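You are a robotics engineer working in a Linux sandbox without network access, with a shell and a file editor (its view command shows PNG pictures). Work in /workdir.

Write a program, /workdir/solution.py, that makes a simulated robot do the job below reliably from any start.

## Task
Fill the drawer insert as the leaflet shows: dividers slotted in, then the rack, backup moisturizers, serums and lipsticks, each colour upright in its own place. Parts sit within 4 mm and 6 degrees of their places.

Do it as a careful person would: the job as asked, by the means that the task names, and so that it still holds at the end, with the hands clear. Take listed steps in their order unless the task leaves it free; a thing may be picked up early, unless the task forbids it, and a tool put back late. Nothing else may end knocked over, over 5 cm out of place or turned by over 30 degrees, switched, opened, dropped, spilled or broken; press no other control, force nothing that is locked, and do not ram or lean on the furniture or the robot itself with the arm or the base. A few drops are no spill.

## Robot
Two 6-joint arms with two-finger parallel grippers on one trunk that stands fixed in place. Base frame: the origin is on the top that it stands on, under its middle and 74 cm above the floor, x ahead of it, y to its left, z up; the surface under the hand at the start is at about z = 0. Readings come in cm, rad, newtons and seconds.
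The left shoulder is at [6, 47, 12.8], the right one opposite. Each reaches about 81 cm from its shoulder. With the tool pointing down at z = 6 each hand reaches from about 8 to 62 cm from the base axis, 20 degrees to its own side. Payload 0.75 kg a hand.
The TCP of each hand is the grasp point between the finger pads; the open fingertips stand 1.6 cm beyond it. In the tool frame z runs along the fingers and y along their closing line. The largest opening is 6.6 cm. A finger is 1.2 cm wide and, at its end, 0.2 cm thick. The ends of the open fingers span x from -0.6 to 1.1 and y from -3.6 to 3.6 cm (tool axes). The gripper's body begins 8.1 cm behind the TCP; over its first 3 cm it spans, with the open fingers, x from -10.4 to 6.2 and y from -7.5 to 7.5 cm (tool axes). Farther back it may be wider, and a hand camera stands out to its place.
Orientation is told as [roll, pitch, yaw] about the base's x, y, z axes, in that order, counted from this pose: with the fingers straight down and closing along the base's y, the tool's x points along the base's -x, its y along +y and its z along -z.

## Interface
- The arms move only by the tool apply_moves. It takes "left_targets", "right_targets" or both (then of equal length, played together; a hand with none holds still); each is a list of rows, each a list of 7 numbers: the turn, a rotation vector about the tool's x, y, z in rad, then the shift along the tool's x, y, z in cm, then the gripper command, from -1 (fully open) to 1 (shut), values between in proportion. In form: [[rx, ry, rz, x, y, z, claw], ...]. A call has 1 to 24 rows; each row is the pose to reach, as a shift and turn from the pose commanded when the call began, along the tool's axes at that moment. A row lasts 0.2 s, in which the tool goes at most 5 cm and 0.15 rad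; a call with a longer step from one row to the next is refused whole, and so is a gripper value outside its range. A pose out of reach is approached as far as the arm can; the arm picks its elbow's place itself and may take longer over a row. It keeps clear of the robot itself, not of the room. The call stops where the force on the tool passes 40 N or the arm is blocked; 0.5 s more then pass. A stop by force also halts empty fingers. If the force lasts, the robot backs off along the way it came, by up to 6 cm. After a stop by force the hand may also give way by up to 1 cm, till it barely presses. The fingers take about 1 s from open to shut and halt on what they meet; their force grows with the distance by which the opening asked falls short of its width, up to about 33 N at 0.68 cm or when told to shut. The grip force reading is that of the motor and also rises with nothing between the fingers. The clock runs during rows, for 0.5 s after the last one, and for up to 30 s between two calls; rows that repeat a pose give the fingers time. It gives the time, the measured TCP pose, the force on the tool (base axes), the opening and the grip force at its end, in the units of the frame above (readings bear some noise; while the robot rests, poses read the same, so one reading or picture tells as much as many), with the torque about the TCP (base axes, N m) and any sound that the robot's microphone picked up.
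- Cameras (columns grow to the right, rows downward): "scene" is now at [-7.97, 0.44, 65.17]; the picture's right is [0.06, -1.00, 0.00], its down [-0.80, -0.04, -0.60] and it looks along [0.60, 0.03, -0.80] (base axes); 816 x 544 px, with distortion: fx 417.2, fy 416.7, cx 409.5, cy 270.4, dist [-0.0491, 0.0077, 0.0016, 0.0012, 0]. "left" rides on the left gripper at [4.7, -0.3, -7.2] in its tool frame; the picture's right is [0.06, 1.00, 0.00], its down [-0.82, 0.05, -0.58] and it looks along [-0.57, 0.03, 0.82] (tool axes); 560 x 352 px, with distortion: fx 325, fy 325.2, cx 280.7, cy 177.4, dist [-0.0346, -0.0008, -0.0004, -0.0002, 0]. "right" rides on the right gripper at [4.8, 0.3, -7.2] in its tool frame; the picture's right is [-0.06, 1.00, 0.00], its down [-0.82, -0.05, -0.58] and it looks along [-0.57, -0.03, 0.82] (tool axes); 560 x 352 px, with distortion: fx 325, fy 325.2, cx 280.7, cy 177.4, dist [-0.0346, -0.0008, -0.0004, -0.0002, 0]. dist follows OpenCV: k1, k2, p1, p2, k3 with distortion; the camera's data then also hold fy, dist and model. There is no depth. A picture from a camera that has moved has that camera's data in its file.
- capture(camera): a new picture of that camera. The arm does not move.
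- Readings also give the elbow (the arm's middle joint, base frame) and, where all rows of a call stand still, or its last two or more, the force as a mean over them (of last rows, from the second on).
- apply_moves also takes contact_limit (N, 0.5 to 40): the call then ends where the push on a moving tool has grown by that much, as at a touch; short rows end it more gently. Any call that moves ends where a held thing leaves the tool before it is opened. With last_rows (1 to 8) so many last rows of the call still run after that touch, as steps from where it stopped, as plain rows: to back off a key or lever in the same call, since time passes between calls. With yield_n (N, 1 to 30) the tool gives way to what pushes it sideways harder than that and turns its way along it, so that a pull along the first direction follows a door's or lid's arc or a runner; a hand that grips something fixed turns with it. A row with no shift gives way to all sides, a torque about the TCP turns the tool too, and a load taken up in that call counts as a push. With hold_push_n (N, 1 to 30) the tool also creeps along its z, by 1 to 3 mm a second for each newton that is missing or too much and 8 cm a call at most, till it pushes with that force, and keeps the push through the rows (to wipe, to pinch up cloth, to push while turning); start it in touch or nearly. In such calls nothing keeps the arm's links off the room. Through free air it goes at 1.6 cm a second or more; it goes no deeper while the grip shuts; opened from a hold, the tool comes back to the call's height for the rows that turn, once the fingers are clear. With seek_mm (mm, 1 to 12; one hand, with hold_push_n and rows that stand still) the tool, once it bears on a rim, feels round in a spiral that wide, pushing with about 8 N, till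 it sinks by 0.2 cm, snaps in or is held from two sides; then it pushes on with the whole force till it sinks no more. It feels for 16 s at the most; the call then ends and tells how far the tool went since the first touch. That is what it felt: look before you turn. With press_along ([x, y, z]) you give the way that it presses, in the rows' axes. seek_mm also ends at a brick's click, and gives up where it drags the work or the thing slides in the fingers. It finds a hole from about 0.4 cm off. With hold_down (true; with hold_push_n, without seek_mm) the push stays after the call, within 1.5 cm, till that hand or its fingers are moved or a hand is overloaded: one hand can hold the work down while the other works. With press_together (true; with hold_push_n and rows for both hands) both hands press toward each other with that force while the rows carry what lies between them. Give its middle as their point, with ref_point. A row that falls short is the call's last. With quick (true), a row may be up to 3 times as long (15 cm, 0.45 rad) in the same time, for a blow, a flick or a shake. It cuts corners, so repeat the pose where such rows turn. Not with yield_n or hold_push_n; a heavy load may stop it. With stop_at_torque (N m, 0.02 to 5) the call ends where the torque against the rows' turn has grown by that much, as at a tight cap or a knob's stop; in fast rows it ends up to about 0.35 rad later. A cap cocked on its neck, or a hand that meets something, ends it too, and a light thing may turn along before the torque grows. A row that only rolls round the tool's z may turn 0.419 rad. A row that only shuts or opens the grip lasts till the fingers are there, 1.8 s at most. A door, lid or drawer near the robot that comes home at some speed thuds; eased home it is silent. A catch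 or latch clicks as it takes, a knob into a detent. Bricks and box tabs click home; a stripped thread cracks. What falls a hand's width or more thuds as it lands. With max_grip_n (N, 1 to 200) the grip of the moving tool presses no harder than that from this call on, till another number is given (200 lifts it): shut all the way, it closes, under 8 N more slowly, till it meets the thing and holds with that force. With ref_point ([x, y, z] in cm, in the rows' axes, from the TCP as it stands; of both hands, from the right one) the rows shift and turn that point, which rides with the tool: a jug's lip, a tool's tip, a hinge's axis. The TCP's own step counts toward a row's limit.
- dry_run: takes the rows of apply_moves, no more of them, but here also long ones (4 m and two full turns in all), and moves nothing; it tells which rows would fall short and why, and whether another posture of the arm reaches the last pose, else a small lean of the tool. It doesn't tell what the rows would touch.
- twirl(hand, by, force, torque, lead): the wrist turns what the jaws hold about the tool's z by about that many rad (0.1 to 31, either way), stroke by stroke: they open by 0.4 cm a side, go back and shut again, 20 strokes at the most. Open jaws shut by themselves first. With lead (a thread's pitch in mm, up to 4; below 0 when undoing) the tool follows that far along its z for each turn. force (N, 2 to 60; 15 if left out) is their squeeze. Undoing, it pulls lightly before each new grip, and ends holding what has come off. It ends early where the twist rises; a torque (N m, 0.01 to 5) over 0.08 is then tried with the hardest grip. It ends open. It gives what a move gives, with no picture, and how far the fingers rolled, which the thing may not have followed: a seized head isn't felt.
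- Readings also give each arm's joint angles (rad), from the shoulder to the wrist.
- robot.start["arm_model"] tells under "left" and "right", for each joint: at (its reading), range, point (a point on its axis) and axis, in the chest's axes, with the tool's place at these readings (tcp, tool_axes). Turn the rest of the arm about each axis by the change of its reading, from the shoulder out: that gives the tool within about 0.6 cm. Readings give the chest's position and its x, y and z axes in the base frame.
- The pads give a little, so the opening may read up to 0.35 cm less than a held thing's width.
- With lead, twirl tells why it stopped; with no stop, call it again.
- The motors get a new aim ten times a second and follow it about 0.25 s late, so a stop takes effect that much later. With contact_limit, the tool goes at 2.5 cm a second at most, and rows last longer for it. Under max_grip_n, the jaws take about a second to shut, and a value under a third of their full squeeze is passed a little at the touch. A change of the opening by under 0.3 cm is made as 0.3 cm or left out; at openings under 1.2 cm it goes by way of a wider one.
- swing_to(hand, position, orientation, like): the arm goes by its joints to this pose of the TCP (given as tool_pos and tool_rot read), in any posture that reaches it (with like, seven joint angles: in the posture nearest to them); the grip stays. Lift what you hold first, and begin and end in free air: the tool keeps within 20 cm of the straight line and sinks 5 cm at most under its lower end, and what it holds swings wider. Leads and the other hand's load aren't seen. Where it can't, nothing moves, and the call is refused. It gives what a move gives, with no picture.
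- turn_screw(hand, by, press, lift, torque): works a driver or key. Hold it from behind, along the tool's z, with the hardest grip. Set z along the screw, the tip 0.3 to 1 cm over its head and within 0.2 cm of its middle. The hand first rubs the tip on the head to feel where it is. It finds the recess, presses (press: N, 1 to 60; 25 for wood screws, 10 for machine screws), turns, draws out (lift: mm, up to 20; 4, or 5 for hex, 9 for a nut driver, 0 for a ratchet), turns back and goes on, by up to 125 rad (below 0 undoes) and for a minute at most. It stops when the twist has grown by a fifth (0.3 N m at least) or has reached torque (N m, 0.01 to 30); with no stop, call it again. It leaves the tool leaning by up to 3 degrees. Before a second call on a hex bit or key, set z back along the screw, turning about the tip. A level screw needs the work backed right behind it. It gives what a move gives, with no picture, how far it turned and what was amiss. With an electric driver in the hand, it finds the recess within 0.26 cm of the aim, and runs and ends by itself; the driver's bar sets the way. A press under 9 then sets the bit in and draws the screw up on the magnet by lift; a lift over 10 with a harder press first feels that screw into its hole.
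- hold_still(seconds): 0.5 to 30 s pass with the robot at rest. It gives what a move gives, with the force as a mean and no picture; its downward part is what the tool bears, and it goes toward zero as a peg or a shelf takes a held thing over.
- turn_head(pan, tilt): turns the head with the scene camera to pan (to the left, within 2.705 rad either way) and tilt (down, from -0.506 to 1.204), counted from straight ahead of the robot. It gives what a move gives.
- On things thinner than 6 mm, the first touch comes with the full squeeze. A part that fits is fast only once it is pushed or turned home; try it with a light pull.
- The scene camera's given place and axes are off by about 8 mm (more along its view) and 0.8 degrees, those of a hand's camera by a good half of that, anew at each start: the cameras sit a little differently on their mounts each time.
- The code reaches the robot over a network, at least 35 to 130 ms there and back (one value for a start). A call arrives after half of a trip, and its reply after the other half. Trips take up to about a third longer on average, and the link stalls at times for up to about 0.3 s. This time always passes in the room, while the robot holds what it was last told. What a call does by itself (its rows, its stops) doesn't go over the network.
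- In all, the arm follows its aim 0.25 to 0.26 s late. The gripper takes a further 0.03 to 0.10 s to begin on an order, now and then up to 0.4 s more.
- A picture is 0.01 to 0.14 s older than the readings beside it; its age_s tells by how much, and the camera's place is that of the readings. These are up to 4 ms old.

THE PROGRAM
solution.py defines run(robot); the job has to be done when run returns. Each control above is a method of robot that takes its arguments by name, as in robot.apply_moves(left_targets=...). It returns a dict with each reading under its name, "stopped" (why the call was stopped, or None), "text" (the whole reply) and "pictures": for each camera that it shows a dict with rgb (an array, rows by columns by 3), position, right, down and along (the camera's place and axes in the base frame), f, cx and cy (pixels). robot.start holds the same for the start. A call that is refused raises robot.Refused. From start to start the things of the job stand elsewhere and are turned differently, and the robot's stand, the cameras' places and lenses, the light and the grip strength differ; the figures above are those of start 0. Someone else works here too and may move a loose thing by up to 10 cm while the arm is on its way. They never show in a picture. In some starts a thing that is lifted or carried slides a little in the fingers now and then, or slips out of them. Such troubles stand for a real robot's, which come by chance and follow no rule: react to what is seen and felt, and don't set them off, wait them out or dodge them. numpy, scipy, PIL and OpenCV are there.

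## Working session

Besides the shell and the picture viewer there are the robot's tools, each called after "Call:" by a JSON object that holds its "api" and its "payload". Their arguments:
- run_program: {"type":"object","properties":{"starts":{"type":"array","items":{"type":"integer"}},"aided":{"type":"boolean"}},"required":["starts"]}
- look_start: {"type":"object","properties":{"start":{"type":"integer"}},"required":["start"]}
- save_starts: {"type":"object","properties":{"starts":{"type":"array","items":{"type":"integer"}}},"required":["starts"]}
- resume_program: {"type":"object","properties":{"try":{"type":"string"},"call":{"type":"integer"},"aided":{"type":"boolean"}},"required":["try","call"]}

Start 0 reads:
time: 0.0
left_tool_pos: [35.4, 36.4, 27.77]
left_tool_rot: [0.007, 0.012, 0.0]
left_ft_force: [-0.3, 0.7, 0.0]
left_moment: [0.04, 0.0, 0.03]
left_finger_gap: 6.61
left_grip_force: 0.1
left_joint angles: [0.347, -0.134, 0.0, 1.559, -0.002, 1.733, 0.346]
left_elbow: [7.68, 46.39, 43.3]
right_tool_pos: [35.07, -4.2, 22.23]
right_tool_rot: [-0.014, 0.011, 0.004]
right_ft_force: [-0.6, -0.5, -0.6]
right_moment: [-0.01, -0.03, 0.0]
right_finger_gap: 6.61
right_grip_force: 0.1
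right_joint angles: [0.974, 0.703, 0.0, 0.515, 0.002, 1.941, 0.97]
right_elbow: [19.52, -27.19, 31.79]
chest position: [-0.02, 0.02, 12.8]
chest axes: [[1.0, 0.0004, 0.0], [-0.0004, 1.0, 0.0], [0.0, 0.0, 1.0]]
head pan, tilt: [0.054, 0.927]
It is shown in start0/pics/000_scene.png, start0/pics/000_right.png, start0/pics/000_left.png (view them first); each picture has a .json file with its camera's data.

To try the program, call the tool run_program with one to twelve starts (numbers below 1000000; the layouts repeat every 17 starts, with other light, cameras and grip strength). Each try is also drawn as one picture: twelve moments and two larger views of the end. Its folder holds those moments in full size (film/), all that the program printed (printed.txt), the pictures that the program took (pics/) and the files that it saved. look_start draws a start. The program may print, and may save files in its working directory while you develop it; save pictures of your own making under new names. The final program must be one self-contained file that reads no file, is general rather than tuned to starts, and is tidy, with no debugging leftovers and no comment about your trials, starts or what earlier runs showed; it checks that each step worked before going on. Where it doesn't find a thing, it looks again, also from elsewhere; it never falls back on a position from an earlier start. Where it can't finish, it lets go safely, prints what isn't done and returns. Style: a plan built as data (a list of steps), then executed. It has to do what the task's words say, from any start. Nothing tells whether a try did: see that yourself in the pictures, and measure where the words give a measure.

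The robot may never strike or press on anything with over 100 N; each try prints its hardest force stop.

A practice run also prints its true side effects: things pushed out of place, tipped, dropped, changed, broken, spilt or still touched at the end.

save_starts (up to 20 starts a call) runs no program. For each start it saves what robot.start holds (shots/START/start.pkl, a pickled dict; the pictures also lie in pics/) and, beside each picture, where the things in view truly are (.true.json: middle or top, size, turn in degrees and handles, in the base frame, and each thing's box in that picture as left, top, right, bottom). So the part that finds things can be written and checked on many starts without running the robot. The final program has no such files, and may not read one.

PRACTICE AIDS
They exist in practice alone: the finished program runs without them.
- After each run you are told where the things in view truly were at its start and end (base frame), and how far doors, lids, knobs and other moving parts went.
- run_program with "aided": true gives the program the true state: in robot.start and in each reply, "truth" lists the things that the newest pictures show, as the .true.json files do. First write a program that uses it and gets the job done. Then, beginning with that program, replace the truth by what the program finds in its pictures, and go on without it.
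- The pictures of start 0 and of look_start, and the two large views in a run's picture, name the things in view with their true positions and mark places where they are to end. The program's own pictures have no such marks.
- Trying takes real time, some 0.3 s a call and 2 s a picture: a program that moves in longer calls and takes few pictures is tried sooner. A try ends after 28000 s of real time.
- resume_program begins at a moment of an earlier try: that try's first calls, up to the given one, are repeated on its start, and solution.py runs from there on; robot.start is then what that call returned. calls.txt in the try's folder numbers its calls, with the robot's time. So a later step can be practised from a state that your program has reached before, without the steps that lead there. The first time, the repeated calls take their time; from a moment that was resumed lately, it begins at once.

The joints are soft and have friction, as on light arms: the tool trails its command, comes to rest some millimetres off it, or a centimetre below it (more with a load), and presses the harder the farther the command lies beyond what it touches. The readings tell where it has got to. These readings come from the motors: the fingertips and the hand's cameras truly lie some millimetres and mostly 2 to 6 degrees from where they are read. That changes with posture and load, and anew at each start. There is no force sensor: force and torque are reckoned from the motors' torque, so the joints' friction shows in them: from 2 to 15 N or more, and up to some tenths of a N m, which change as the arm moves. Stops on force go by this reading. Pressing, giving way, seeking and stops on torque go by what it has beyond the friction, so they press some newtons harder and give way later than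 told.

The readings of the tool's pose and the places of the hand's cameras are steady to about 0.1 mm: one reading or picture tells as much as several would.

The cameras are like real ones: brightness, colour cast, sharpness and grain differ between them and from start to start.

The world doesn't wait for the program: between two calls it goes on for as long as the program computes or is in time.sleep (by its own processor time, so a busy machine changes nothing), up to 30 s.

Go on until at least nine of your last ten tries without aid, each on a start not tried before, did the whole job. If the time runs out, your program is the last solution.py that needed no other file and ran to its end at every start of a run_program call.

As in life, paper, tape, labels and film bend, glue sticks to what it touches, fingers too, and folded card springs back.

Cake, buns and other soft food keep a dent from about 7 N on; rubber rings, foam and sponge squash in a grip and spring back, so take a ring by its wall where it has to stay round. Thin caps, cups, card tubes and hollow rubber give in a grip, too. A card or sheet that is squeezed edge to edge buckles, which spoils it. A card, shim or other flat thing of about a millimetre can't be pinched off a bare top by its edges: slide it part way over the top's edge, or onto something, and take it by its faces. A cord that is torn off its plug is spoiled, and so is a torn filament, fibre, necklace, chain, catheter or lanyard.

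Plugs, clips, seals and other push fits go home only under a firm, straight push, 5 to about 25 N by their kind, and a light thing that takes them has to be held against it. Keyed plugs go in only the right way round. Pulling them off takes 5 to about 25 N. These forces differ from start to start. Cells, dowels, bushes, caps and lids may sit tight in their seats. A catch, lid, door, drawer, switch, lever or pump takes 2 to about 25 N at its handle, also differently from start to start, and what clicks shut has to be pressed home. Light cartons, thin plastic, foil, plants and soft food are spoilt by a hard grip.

```bash
cd /workdir; ls -laR . | head -50; cat start0/pics/*.json; nproc; free -g; python3 -c "import cv2, numpy, scipy; print(cv2.__version__, numpy.__version__, scipy.__version__)"
```

```text
.:
total 16
drwxr-xr-x  4 agent agent 4096 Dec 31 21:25 .
drwxr-xr-x 22 root  root  4096 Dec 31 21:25 ..
drwxr-xr-x  2 agent agent 4096 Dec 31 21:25 pics
drwxr-xr-x  3 agent agent 4096 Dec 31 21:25 start0

./pics:
total 8
drwxr-xr-x 2 agent agent 4096 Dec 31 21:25 .
drwxr-xr-x 4 agent agent 4096 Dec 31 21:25 ..

./start0:
total 12
drwxr-xr-x 3 agent agent 4096 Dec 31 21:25 .
drwxr-xr-x 4 agent agent 4096 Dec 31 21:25 ..
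drwxr-xr-x 2 agent agent 4096 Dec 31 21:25 pics

./start0/pics:
total 1128
drwxr-xr-x 2 agent agent   4096 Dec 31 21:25 .
drwxr-xr-x 3 agent agent   4096 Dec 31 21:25 ..
-rw-r--r-- 1 agent agent    275 Jan  1  1970 000_left.json
-rw-r--r-- 1 agent agent 246237 Jan  1  1970 000_left.png
-rw-r--r-- 1 agent agent    277 Jan  1  1970 000_right.json
-rw-r--r-- 1 agent agent 290199 Jan  1  1970 000_right.png
-rw-r--r-- 1 agent agent    270 Jan  1  1970 000_scene.json
-rw-r--r-- 1 agent agent 593343 Jan  1  1970 000_scene.png
{"position": [30.65, 35.92, 35.02], "right": [-0.0579, 0.9983, 0.0066], "down": [0.8233, 0.044, 0.5659], "along": [0.5646, 0.0382, -0.8245], "f": 325.0, "cx": 280.7, "cy": 177.4, "fy": 325.2, "dist": [-0.0346, -0.0008, -0.0004, -0.0002, 0], "model": "radial", "age_s": 0.024}{"position": [30.44, -3.79, 29.48], "right": [0.0573, 0.9982, -0.0148], "down": [0.8222, -0.0388, 0.568], "along": [0.5665, -0.0447, -0.8229], "f": 325.0, "cx": 280.7, "cy": 177.4, "fy": 325.2, "dist": [-0.0346, -0.0008, -0.0004, -0.0002, 0], "model": "radial", "age_s": 0.044}{"position": [-7.97, 0.44, 65.17], "right": [0.0552, -0.9985, 0.0], "down": [-0.798, -0.0441, -0.601], "along": [0.6001, 0.0332, -0.7993], "f": 417.2, "cx": 409.5, "cy": 270.4, "fy": 416.7, "dist": [-0.0491, 0.0077, 0.0016, 0.0012, 0], "model": "radial", "age_s": 0.027}2
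               total        used        free      shared  buff/cache   available
Mem:               3           0           3           0           0           3
Swap:              0           0           0
4.12.0 2.3.5 1.16.1
```

View /workdir/start0/pics/000_scene.png

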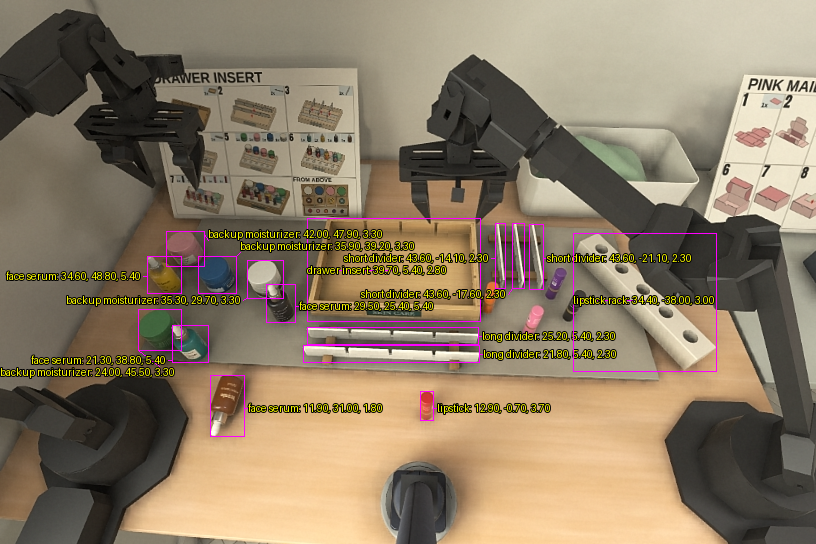

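View /workdir/start0/pics/000_right.png

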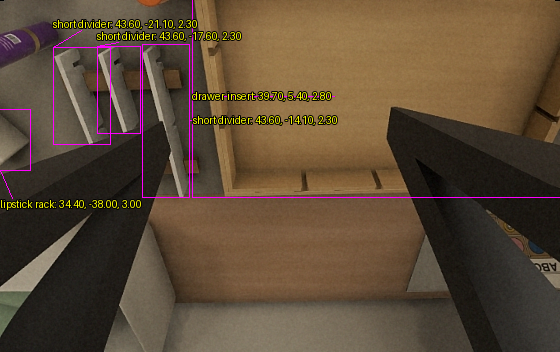

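View /workdir/start0/pics/000_left.png

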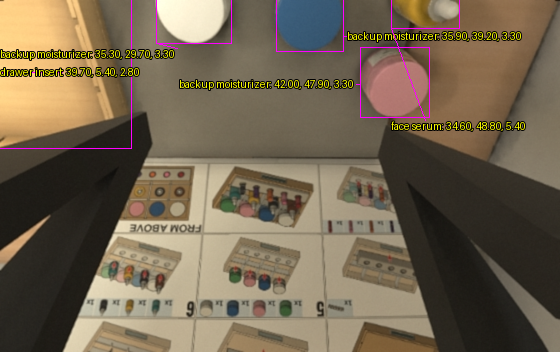

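Call:
{"api": "save_starts", "payload": {"starts": [0,1,2,3,4,5,6,7,8,9,10,11,12,13,14,15,16]}}

```text
shots/0: start.pkl, pics/000_scene.true.json, pics/000_right.true.json, pics/000_left.true.json
shots/1: start.pkl, pics/000_scene.true.json, pics/000_right.true.json, pics/000_left.true.json
shots/2: start.pkl, pics/000_scene.true.json, pics/000_right.true.json, pics/000_left.true.json
shots/3: start.pkl, pics/000_scene.true.json, pics/000_right.true.json, pics/000_left.true.json
shots/4: start.pkl, pics/000_scene.true.json, pics/000_right.true.json, pics/000_left.true.json
shots/5: start.pkl, pics/000_scene.true.json, pics/000_right.true.json, pics/000_left.true.json
shots/6: start.pkl, pics/000_scene.true.json, pics/000_right.true.json, pics/000_left.true.json
shots/7: start.pkl, pics/000_scene.true.json, pics/000_right.true.json, pics/000_left.true.json
shots/8: start.pkl, pics/000_scene.true.json, pics/000_right.true.json, pics/000_left.true.json
shots/9: start.pkl, pics/000_scene.true.json, pics/000_right.true.json, pics/000_left.true.json
shots/10: start.pkl, pics/000_scene.true.json, pics/000_right.true.json, pics/000_left.true.json
shots/11: start.pkl, pics/000_scene.true.json, pics/000_right.true.json, pics/000_left.true.json
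shots/12: start.pkl, pics/000_scene.true.json, pics/000_right.true.json, pics/000_left.true.json
shots/13: start.pkl, pics/000_scene.true.json, pics/000_right.true.json, pics/000_left.true.json
shots/14: start.pkl, pics/000_scene.true.json, pics/000_right.true.json, pics/000_left.true.json
shots/15: start.pkl, pics/000_scene.true.json, pics/000_right.true.json, pics/000_left.true.json
shots/16: start.pkl, pics/000_scene.true.json, pics/000_right.true.json, pics/000_left.true.json
```

```bash
cd /workdir; ls -R shots/0; cat shots/0/pics/000_scene.true.json; python3 -c "
import pickle
d=pickle.load(open('shots/0/start.pkl','rb'))
for k,v in d.items():
    if k=='pictures':
        for c,p in v.items(): print(c,{a:(b if a!='rgb' else b.shape) for a,b in p.items()})
    else: print(k,':',v)
"
```

```text
shots/0:
pics
start.pkl

shots/0/pics:
000_left.json
000_left.png
000_left.true.json
000_right.json
000_right.png
000_right.true.json
000_scene.json
000_scene.png
000_scene.true.json
{"time_s": 0.0, "things": [{"name": "drawer insert", "centre": [39.7, 5.4, 2.8], "size": [29.8, 20.6, 3.7], "yaw": -90.0, "tilt": 0, "foot_top_z": [0.9, 4.6], "box": [307, 218, 480, 321]}, {"name": "long divider", "centre": [25.2, 5.4, 2.3], "size": [28.7, 0.4, 2.8], "yaw": -90.0, "tilt": 0, "foot_top_z": [0.9, 3.7], "box": [307, 327, 478, 344]}, {"name": "long divider", "centre": [21.8, 5.4, 2.3], "size": [28.7, 0.4, 2.8], "yaw": -90.0, "tilt": 0, "foot_top_z": [0.9, 3.7], "box": [303, 345, 479, 362]}, {"name": "short divider", "centre": [43.6, -14.1, 2.3], "size": [14.1, 0.4, 2.8], "yaw": 0.0, "tilt": 0, "foot_top_z": [0.9, 3.7], "box": [495, 223, 505, 288]}, {"name": "short divider", "centre": [43.6, -17.6, 2.3], "size": [14.1, 0.4, 2.8], "yaw": 0.0, "tilt": 0, "foot_top_z": [0.9, 3.7], "box":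 [512, 223, 524, 288]}, {"name": "short divider", "centre": [43.6, -21.1, 2.3], "size": [14.1, 0.4, 2.8], "yaw": 0.0, "tilt": 0, "foot_top_z": [0.9, 3.7], "box": [529, 224, 543, 289]}, {"name": "backup moisturizer", "centre": [35.3, 29.7, 3.3], "size": [5.4, 5.4, 4.8], "yaw": -59.0, "tilt": 0, "foot_top_z": [0.9, 5.7], "box": [247, 260, 283, 298]}, {"name": "backup moisturizer", "centre": [35.9, 39.2, 3.3], "size": [5.4, 5.4, 4.8], "yaw": -147.0, "tilt": 0, "foot_top_z": [0.9, 5.7], "box": [198, 256, 236, 293]}, {"name": "backup moisturizer", "centre": [42.0, 47.9, 3.3], "size": [5.4, 5.4, 4.8], "yaw": -84.0, "tilt": 0, "foot_top_z": [0.9, 5.7], "box": [166, 231, 204, 266]}, {"name": "backup moisturizer", "centre": [24.0, 45.5, 3.3], "size": [5.4, 5.4, 4.8], "yaw": 75.0, "tilt": 0, "foot_top_z": [0.9, 5.7], "box": [138, 309, 181, 350]}, {"name": "face serum", "centre": [11.9, 31.0, 1.8], "size": [3.7, 3.7, 9.0], "yaw": 88.0, "tilt": 90, "foot_top_z": [-0.8, 4.4], "box": [210, 375, 244, 436]}, {"name": "face serum", "centre": [29.5, 25.4, 5.4], "size": [3.7, 3.7, 9.0], "yaw": -83.0, "tilt": 0, "foot_top_z": [0.9, 9.9], "box": [266, 284, 295, 322]}, {"name": "face serum", "centre": [34.6, 48.8, 5.4], "size": [3.7, 3.7, 9.0], "yaw": -82.0, "tilt": 0, "foot_top_z": [0.9, 9.9], "box": [147, 256, 181, 293]}, {"name": "face serum", "centre": [21.3, 38.8, 5.4], "size": [3.7, 3.7, 9.0], "yaw": -89.0, "tilt": 0, "foot_top_z": [0.9, 9.9], "box": [172, 325, 208, 362]}, {"name": "lipstick rack", "centre": [34.4, -38.0, 3.0], "size": [27.7, 4.7, 4.2], "yaw": 30.0, "tilt": 0, "foot_top_z": [0.9, 5.1], "box": [573, 233, 716, 371]}, {"name": "lipstick", "centre": [12.9, -0.7, 3.7], "size": [1.9, 1.9, 7.4], "yaw": 45.0, "tilt": 0, "foot_top_z": [0.0, 7.4], "box": [420, 391, 433, 420]}]}stopped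 : None
text : time: 0.0
left_tool_pos: [35.4, 36.4, 27.77]
left_tool_rot: [0.007, 0.012, 0.0]
left_ft_force: [-0.3, 0.7, 0.0]
left_moment: [0.04, 0.0, 0.03]
left_finger_gap: 6.61
left_grip_force: 0.1
left_joint angles: [0.347, -0.134, 0.0, 1.559, -0.002, 1.733, 0.346]
left_elbow: [7.68, 46.39, 43.3]
right_tool_pos: [35.07, -4.2, 22.23]
right_tool_rot: [-0.014, 0.011, 0.004]
right_ft_force: [-0.6, -0.5, -0.6]
right_moment: [-0.01, -0.03, 0.0]
right_finger_gap: 6.61
right_grip_force: 0.1
right_joint angles: [0.974, 0.703, 0.0, 0.515, 0.002, 1.941, 0.97]
right_elbow: [19.52, -27.19, 31.79]
chest position: [-0.02, 0.02, 12.8]
chest axes: [[1.0, 0.0004, 0.0], [-0.0004, 1.0, 0.0], [0.0, 0.0, 1.0]]
head pan, tilt: [0.054, 0.927]
time : 0.0
left_tool_pos : [35.4, 36.4, 27.77]
left_tool_rot : [0.007, 0.012, 0.0]
left_ft_force : [-0.3, 0.7, 0.0]
left_moment : [0.04, 0.0, 0.03]
left_finger_gap : 6.61
left_grip_force : 0.1
left_joint angles : [0.347, -0.134, 0.0, 1.559, -0.002, 1.733, 0.346]
left_elbow : [7.68, 46.39, 43.3]
right_tool_pos : [35.07, -4.2, 22.23]
right_tool_rot : [-0.014, 0.011, 0.004]
right_ft_force : [-0.6, -0.5, -0.6]
right_moment : [-0.01, -0.03, 0.0]
right_finger_gap : 6.61
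right_grip_force : 0.1
right_joint angles : [0.974, 0.703, 0.0, 0.515, 0.002, 1.941, 0.97]
right_elbow : [19.52, -27.19, 31.79]
chest position : [-0.02, 0.02, 12.8]
chest axes : [[1.0, 0.0004, 0.0], [-0.0004, 1.0, 0.0], [0.0, 0.0, 1.0]]
head pan, tilt : [0.054, 0.927]
scene {'position': array([-7.97,  0.44, 65.17]), 'right': array([ 0.0552, -0.9985,  0.    ]), 'down': array([-0.798 , -0.0441, -0.601 ]), 'along': array([ 0.6001,  0.0332, -0.7993]), 'f': 417.2, 'cx': 409.5, 'cy': 270.4, 'fy': 416.7, 'dist': array([-0.0491,  0.0077,  0.0016,  0.0012,  0.    ]), 'model': 'radial', 'age_s': 0.027, 'rgb': (544, 816, 3)}
right {'position': array([30.44, -3.79, 29.48]), 'right': array([ 0.0573,  0.9982, -0.0148]), 'down': array([ 0.8222, -0.0388,  0.568 ]), 'along': array([ 0.5665, -0.0447, -0.8229]), 'f': 325.0, 'cx': 280.7, 'cy': 177.4, 'fy': 325.2, 'dist': array([-0.0346, -0.0008, -0.0004, -0.0002,  0.    ]), 'model': 'radial', 'age_s': 0.044, 'rgb': (352, 560, 3)}
left {'position': array([30.65, 35.92, 35.02]), 'right': array([-0.0579,  0.9983,  0.0066]), 'down': array([0.8233, 0.044 , 0.5659]), 'along': array([ 0.5646,  0.0382, -0.8245]), 'f': 325.0, 'cx': 280.7, 'cy': 177.4, 'fy': 325.2, 'dist': array([-0.0346, -0.0008, -0.0004, -0.0002,  0.    ]), 'model': 'radial', 'age_s': 0.024, 'rgb': (352, 560, 3)}
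arm_model : {'left': {'at': [0.34732, -0.13474, 0.0, 1.55823, -0.00175, 1.73241, 0.3454], 'range': [[-3.05433, 3.05433], [-1.81514, 1.22173], [0.0, 0.0], [0.03491, 3.10669], [-3.05433, 3.05433], [-1.8326, 2.19911], [-3.05433, 3.05433]], 'point': [[6.0, 47.0, -4.8], [6.0, 47.0, 0.0], [6.0, 47.0, 0.0], [7.76, 46.36, 30.53], [26.36, 39.63, 33.47], [35.66, 36.26, 34.93], [35.53, 36.33, 24.46]], 'axis': [[0.0, 0.0, -1.0], [0.3404, 0.9403, 0.0], [0.0, 0.0, 0.0], [0.3404, 0.9403, 0.0], [-0.9301, 0.3367, -0.1467], [0.3402, 0.9404, 0.0017], [0.0129, -0.0065, 0.9999]], 'slides': [False, False, False, False, False, False, False], 'tcp': [35.41, 36.39, 14.96], 'tool_axes': [[-0.9999, 0.0009, 0.0121], [0.001, 1.0, 0.0065], [-0.0121, 0.0065, -0.9999]]}, 'right': {'at': [0.97372, 0.70302, 0.0, 0.51487, 0.0014, 1.94133, 0.97023], 'range': [[-3.05433, 3.05433], [-1.81514, 1.22173], [0.0, 0.0], [0.03491, 3.10669], [-3.05433, 3.05433], [-1.8326, 2.19911], [-3.05433, 3.05433]], 'point': [[6.0, -47.0, -4.8], [6.0, -47.0, 0.0], [6.0, -47.0, 0.0], [19.46, -27.2, 19.04], [30.01, -11.68, 25.95], [35.29, -3.92, 29.41], [35.18, -4.07, 18.94]], 'axis': [[0.0, 0.0, 1.0], [-0.8269, 0.5623, 0.0], [0.0, 0.0, 0.0], [-0.8269, 0.5623, 0.0], [0.5276, 0.776, 0.3456], [-0.8272, 0.5619, 0.0013], [-0.011, -0.0138, -0.9998]], 'slides': [False, False, False, False, False, False, False], 'tcp': [35.08, -4.2, 9.44], 'tool_axes': [[-0.9999, -0.0031, 0.0102], [-0.0032, 0.9999, -0.0138], [-0.0102, -0.0138, -0.9999]]}}
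```

View /workdir/shots/0/pics/000_scene.png

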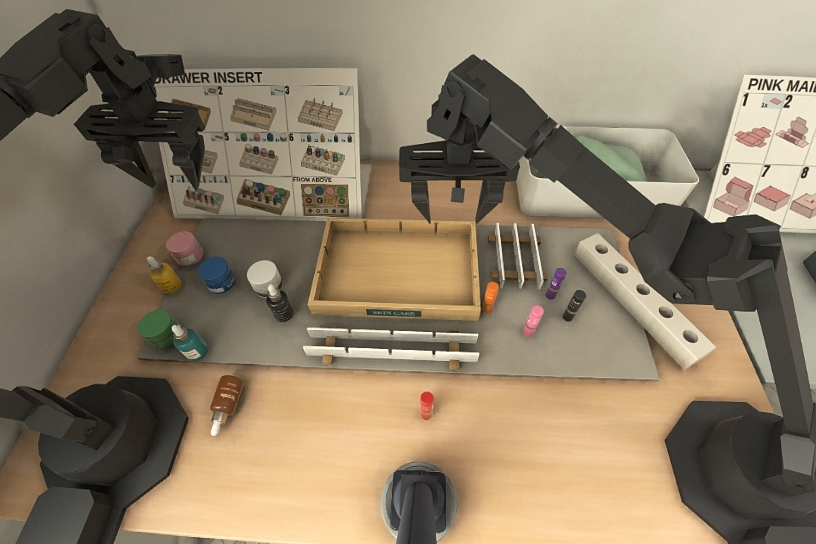

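```bash
cd /workdir; mkdir -p dev v; python3 -c "
import cv2,numpy as np
for k,ids in enumerate([(1,2,3,4),(5,6,7,8),(9,10,11,12),(13,14,15,16)]):
    ims=[cv2.imread(f'shots/{i}/pics/000_scene.png') for i in ids]
    for i,im in zip(ids,ims): cv2.putText(im,str(i),(10,30),0,1,(0,0,255),2)
    cv2.imwrite(f'v/m{k}.png',np.vstack([np.hstack(ims[:2]),np.hstack(ims[2:])]))
"
python3 -c "
import json
for i in range(17):
    print('--',i)
    seen=set()
    for c in ['scene','left','right']:
      for t in json.load(open(f'shots/{i}/pics/000_{c}.true.json'))['things']:
        k=(t['name'],tuple(t['centre']))
        if k in seen: continue
        seen.add(k)
        if i<3 or t['name'] in('drawer insert','lipstick rack') or t['tilt']>5: print(t['name'],t['centre'],t['size'],t['yaw'],t['tilt'],t['foot_top_z'])
"
```

```text
-- 0
drawer insert [39.7, 5.4, 2.8] [29.8, 20.6, 3.7] -90.0 0 [0.9, 4.6]
long divider [25.2, 5.4, 2.3] [28.7, 0.4, 2.8] -90.0 0 [0.9, 3.7]
long divider [21.8, 5.4, 2.3] [28.7, 0.4, 2.8] -90.0 0 [0.9, 3.7]
short divider [43.6, -14.1, 2.3] [14.1, 0.4, 2.8] 0.0 0 [0.9, 3.7]
short divider [43.6, -17.6, 2.3] [14.1, 0.4, 2.8] 0.0 0 [0.9, 3.7]
short divider [43.6, -21.1, 2.3] [14.1, 0.4, 2.8] 0.0 0 [0.9, 3.7]
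backup moisturizer [35.3, 29.7, 3.3] [5.4, 5.4, 4.8] -59.0 0 [0.9, 5.7]
backup moisturizer [35.9, 39.2, 3.3] [5.4, 5.4, 4.8] -147.0 0 [0.9, 5.7]
backup moisturizer [42.0, 47.9, 3.3] [5.4, 5.4, 4.8] -84.0 0 [0.9, 5.7]
backup moisturizer [24.0, 45.5, 3.3] [5.4, 5.4, 4.8] 75.0 0 [0.9, 5.7]
face serum [11.9, 31.0, 1.8] [3.7, 3.7, 9.0] 88.0 90 [-0.8, 4.4]
face serum [29.5, 25.4, 5.4] [3.7, 3.7, 9.0] -83.0 0 [0.9, 9.9]
face serum [34.6, 48.8, 5.4] [3.7, 3.7, 9.0] -82.0 0 [0.9, 9.9]
face serum [21.3, 38.8, 5.4] [3.7, 3.7, 9.0] -89.0 0 [0.9, 9.9]
lipstick rack [34.4, -38.0, 3.0] [27.7, 4.7, 4.2] 30.0 0 [0.9, 5.1]
lipstick [12.9, -0.7, 3.7] [1.9, 1.9, 7.4] 45.0 0 [0.0, 7.4]
-- 1
drawer insert [39.7, 5.4, 2.8] [29.8, 20.6, 3.7] -90.0 0 [0.9, 4.6]
long divider [25.2, 5.4, 2.3] [28.7, 0.4, 2.8] -90.0 0 [0.9, 3.7]
long divider [21.8, 5.4, 2.3] [28.7, 0.4, 2.8] -90.0 0 [0.9, 3.7]
short divider [43.6, -14.1, 2.3] [14.1, 0.4, 2.8] 0.0 0 [0.9, 3.7]
short divider [43.6, -17.6, 2.3] [14.1, 0.4, 2.8] 0.0 0 [0.9, 3.7]
short divider [43.6, -21.1, 2.3] [14.1, 0.4, 2.8] 0.0 0 [0.9, 3.7]
backup moisturizer [37.9, 27.6, 3.3] [5.4, 5.4, 4.8] -117.0 0 [0.9, 5.7]
backup moisturizer [36.6, 46.6, 3.3] [5.4, 5.4, 4.8] 123.0 0 [0.9, 5.7]
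backup moisturizer [37.7, 36.8, 3.3] [5.4, 5.4, 4.8] -81.0 0 [0.9, 5.7]
backup moisturizer [47.1, 27.4, 3.3] [5.4, 5.4, 4.8] -63.0 0 [0.9, 5.7]
face serum [24.1, 34.6, 5.4] [3.7, 3.7, 9.0] -1.0 0 [0.9, 9.9]
face serum [29.5, 25.4, 5.4] [3.7, 3.7, 9.0] -83.0 0 [0.9, 9.9]
face serum [46.4, 47.0, 5.4] [3.7, 3.7, 9.0] -145.0 0 [0.9, 9.9]
face serum [11.0, 23.6, 4.5] [3.7, 3.7, 9.0] 17.0 0 [0.0, 9.0]
lipstick rack [36.9, -34.4, 3.0] [27.7, 4.7, 4.2] 0.0 0 [0.9, 5.1]
lipstick [15.2, 9.5, 3.7] [1.9, 1.9, 7.4] 80.0 0 [0.0, 7.4]
-- 2
drawer insert [39.0, 5.2, 2.8] [29.8, 20.6, 3.7] -90.0 0 [0.9, 4.6]
long divider [24.5, 5.2, 2.3] [28.7, 0.4, 2.8] -90.0 0 [0.9, 3.7]
long divider [21.1, 5.2, 2.3] [28.7, 0.4, 2.8] -90.0 0 [0.9, 3.7]
short divider [43.0, -14.2, 2.3] [14.1, 0.4, 2.8] 0.0 0 [0.9, 3.7]
short divider [43.0, -17.7, 2.3] [14.1, 0.4, 2.8] 0.0 0 [0.9, 3.7]
short divider [43.0, -21.2, 2.3] [14.1, 0.4, 2.8] 0.0 0 [0.9, 3.7]
backup moisturizer [22.7, 48.4, 3.3] [5.4, 5.4, 4.8] 40.0 0 [0.9, 5.7]
backup moisturizer [44.4, 48.2, 3.3] [5.4, 5.4, 4.8] 39.0 0 [0.9, 5.7]
backup moisturizer [40.7, 37.5, 3.3] [5.4, 5.4, 4.8] 136.0 0 [0.9, 5.7]
backup moisturizer [46.3, 27.3, 3.3] [5.4, 5.4, 4.8] -63.0 0 [0.9, 5.7]
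face serum [29.5, 40.4, 5.4] [3.7, 3.7, 9.0] -72.0 0 [0.9, 9.9]
face serum [36.2, 26.0, 5.4] [3.7, 3.7, 9.0] 116.0 0 [0.9, 9.9]
face serum [35.0, 48.3, 5.4] [3.7, 3.7, 9.0] -111.0 0 [0.9, 9.9]
face serum [19.5, 39.3, 5.4] [3.7, 3.7, 9.0] 33.0 0 [0.9, 9.9]
lipstick rack [36.4, -34.6, 3.0] [27.7, 4.7, 4.2] 0.0 0 [0.9, 5.1]
lipstick [24.3, -26.3, 4.6] [1.9, 1.9, 7.4] -51.0 0 [0.9, 8.3]
-- 3
drawer insert [39.7, 5.4, 2.8] [29.8, 20.6, 3.7] -90.0 0 [0.9, 4.6]
face serum [13.5, 26.3, 1.8] [3.7, 3.7, 9.0] -91.0 90 [-0.7, 4.3]
lipstick rack [28.6, -36.0, 3.0] [27.7, 4.7, 4.2] -6.0 0 [0.9, 5.1]
-- 4
drawer insert [39.7, 0.4, 2.8] [29.8, 20.6, 3.7] -90.0 0 [0.9, 4.6]
lipstick rack [36.9, -39.4, 3.0] [27.7, 4.7, 4.2] 0.0 0 [0.9, 5.1]
-- 5
drawer insert [39.7, 5.4, 2.8] [29.8, 20.6, 3.7] -90.0 0 [0.9, 4.6]
lipstick rack [36.9, -34.4, 3.0] [27.7, 4.7, 4.2] 0.0 0 [0.9, 5.1]
-- 6
drawer insert [39.7, 5.4, 2.8] [29.8, 20.6, 3.7] -90.0 0 [0.9, 4.6]
face serum [12.3, 27.1, 1.8] [3.7, 3.7, 9.0] 87.0 90 [-0.7, 4.4]
lipstick rack [36.9, -34.4, 3.0] [27.7, 4.7, 4.2] 0.0 0 [0.9, 5.1]
-- 7
drawer insert [39.7, 5.4, 2.8] [29.8, 20.6, 3.7] -90.0 0 [0.9, 4.6]
face serum [13.7, 35.8, 1.8] [3.7, 3.7, 9.0] 91.0 90 [-0.4, 4.0]
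face serum [13.1, 24.4, 1.8] [3.7, 3.7, 9.0] -86.0 90 [-0.4, 4.0]
lipstick rack [34.4, -37.8, 3.0] [27.7, 4.7, 4.2] 175.0 0 [0.9, 5.1]
-- 8
drawer insert [39.7, 5.4, 2.8] [29.8, 20.6, 3.7] -90.0 0 [0.9, 4.6]
lipstick rack [31.4, -40.6, 2.8] [27.7, 4.7, 4.2] -163.0 6 [0.0, 5.6]
lipstick [14.8, 5.7, 1.0] [1.9, 1.9, 7.4] 92.0 90 [-0.3, 2.2]
-- 9
drawer insert [39.7, 5.4, 2.8] [29.8, 20.6, 3.7] -90.0 0 [0.9, 4.6]
lipstick rack [35.9, -38.0, 3.0] [27.7, 4.7, 4.2] -166.0 0 [0.9, 5.1]
-- 10
drawer insert [39.7, 5.4, 2.8] [29.8, 20.6, 3.7] -90.0 0 [0.9, 4.6]
backup moisturizer [31.8, 50.3, 3.1] [5.4, 5.4, 4.8] -116.0 21 [-0.4, 6.7]
face serum [12.9, 28.7, 1.8] [3.7, 3.7, 9.0] -92.0 90 [-0.8, 4.4]
lipstick rack [36.9, -34.4, 3.0] [27.7, 4.7, 4.2] 0.0 0 [0.9, 5.1]
-- 11
drawer insert [36.3, 4.6, 3.2] [29.8, 20.6, 3.7] -89.0 3 [0.9, 5.5]
lipstick rack [36.9, -34.4, 3.0] [27.7, 4.7, 4.2] 0.0 0 [0.9, 5.1]
lipstick [15.0, -7.6, 0.9] [1.9, 1.9, 7.4] -88.0 90 [-0.4, 2.3]
-- 12
drawer insert [39.2, 6.6, 2.8] [29.8, 20.6, 3.7] -92.0 0 [0.9, 4.6]
face serum [38.5, 55.4, 1.8] [3.7, 3.7, 9.0] 180.0 90 [-0.8, 4.5]
lipstick rack [36.9, -34.4, 3.0] [27.7, 4.7, 4.2] 0.0 0 [0.9, 5.1]
-- 13
drawer insert [39.7, 5.4, 2.8] [29.8, 20.6, 3.7] -90.0 0 [0.9, 4.6]
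lipstick rack [36.9, -34.4, 3.0] [27.7, 4.7, 4.2] 0.0 0 [0.9, 5.1]
lipstick [15.0, -19.5, 0.9] [1.9, 1.9, 7.4] 90.0 90 [-0.2, 2.1]
-- 14
drawer insert [39.7, 5.4, 2.8] [29.8, 20.6, 3.7] -90.0 0 [0.9, 4.6]
face serum [12.2, 23.2, 1.8] [3.7, 3.7, 9.0] 93.0 90 [-0.8, 4.4]
lipstick rack [39.2, -41.4, 2.9] [27.7, 4.7, 4.2] 92.0 3 [0.0, 5.7]
-- 15
drawer insert [38.0, 3.1, 2.8] [29.8, 20.6, 3.7] -91.0 0 [0.9, 4.6]
face serum [12.4, 33.9, 1.8] [3.7, 3.7, 9.0] 84.0 90 [-0.4, 4.0]
lipstick rack [21.4, -33.0, 3.0] [27.7, 4.7, 4.2] -176.0 0 [0.9, 5.1]
lipstick [14.8, -11.4, 0.9] [1.9, 1.9, 7.4] 99.0 90 [-0.4, 2.3]
-- 16
drawer insert [39.7, 5.4, 2.8] [29.8, 20.6, 3.7] -90.0 0 [0.9, 4.6]
face serum [21.0, 55.3, 1.8] [3.7, 3.7, 9.0] 180.0 90 [-0.7, 4.4]
face serum [13.4, 29.0, 1.8] [3.7, 3.7, 9.0] -92.0 90 [-0.7, 4.4]
lipstick rack [32.5, -38.1, 3.0] [27.7, 4.7, 4.2] 3.0 0 [0.9, 5.1]
```

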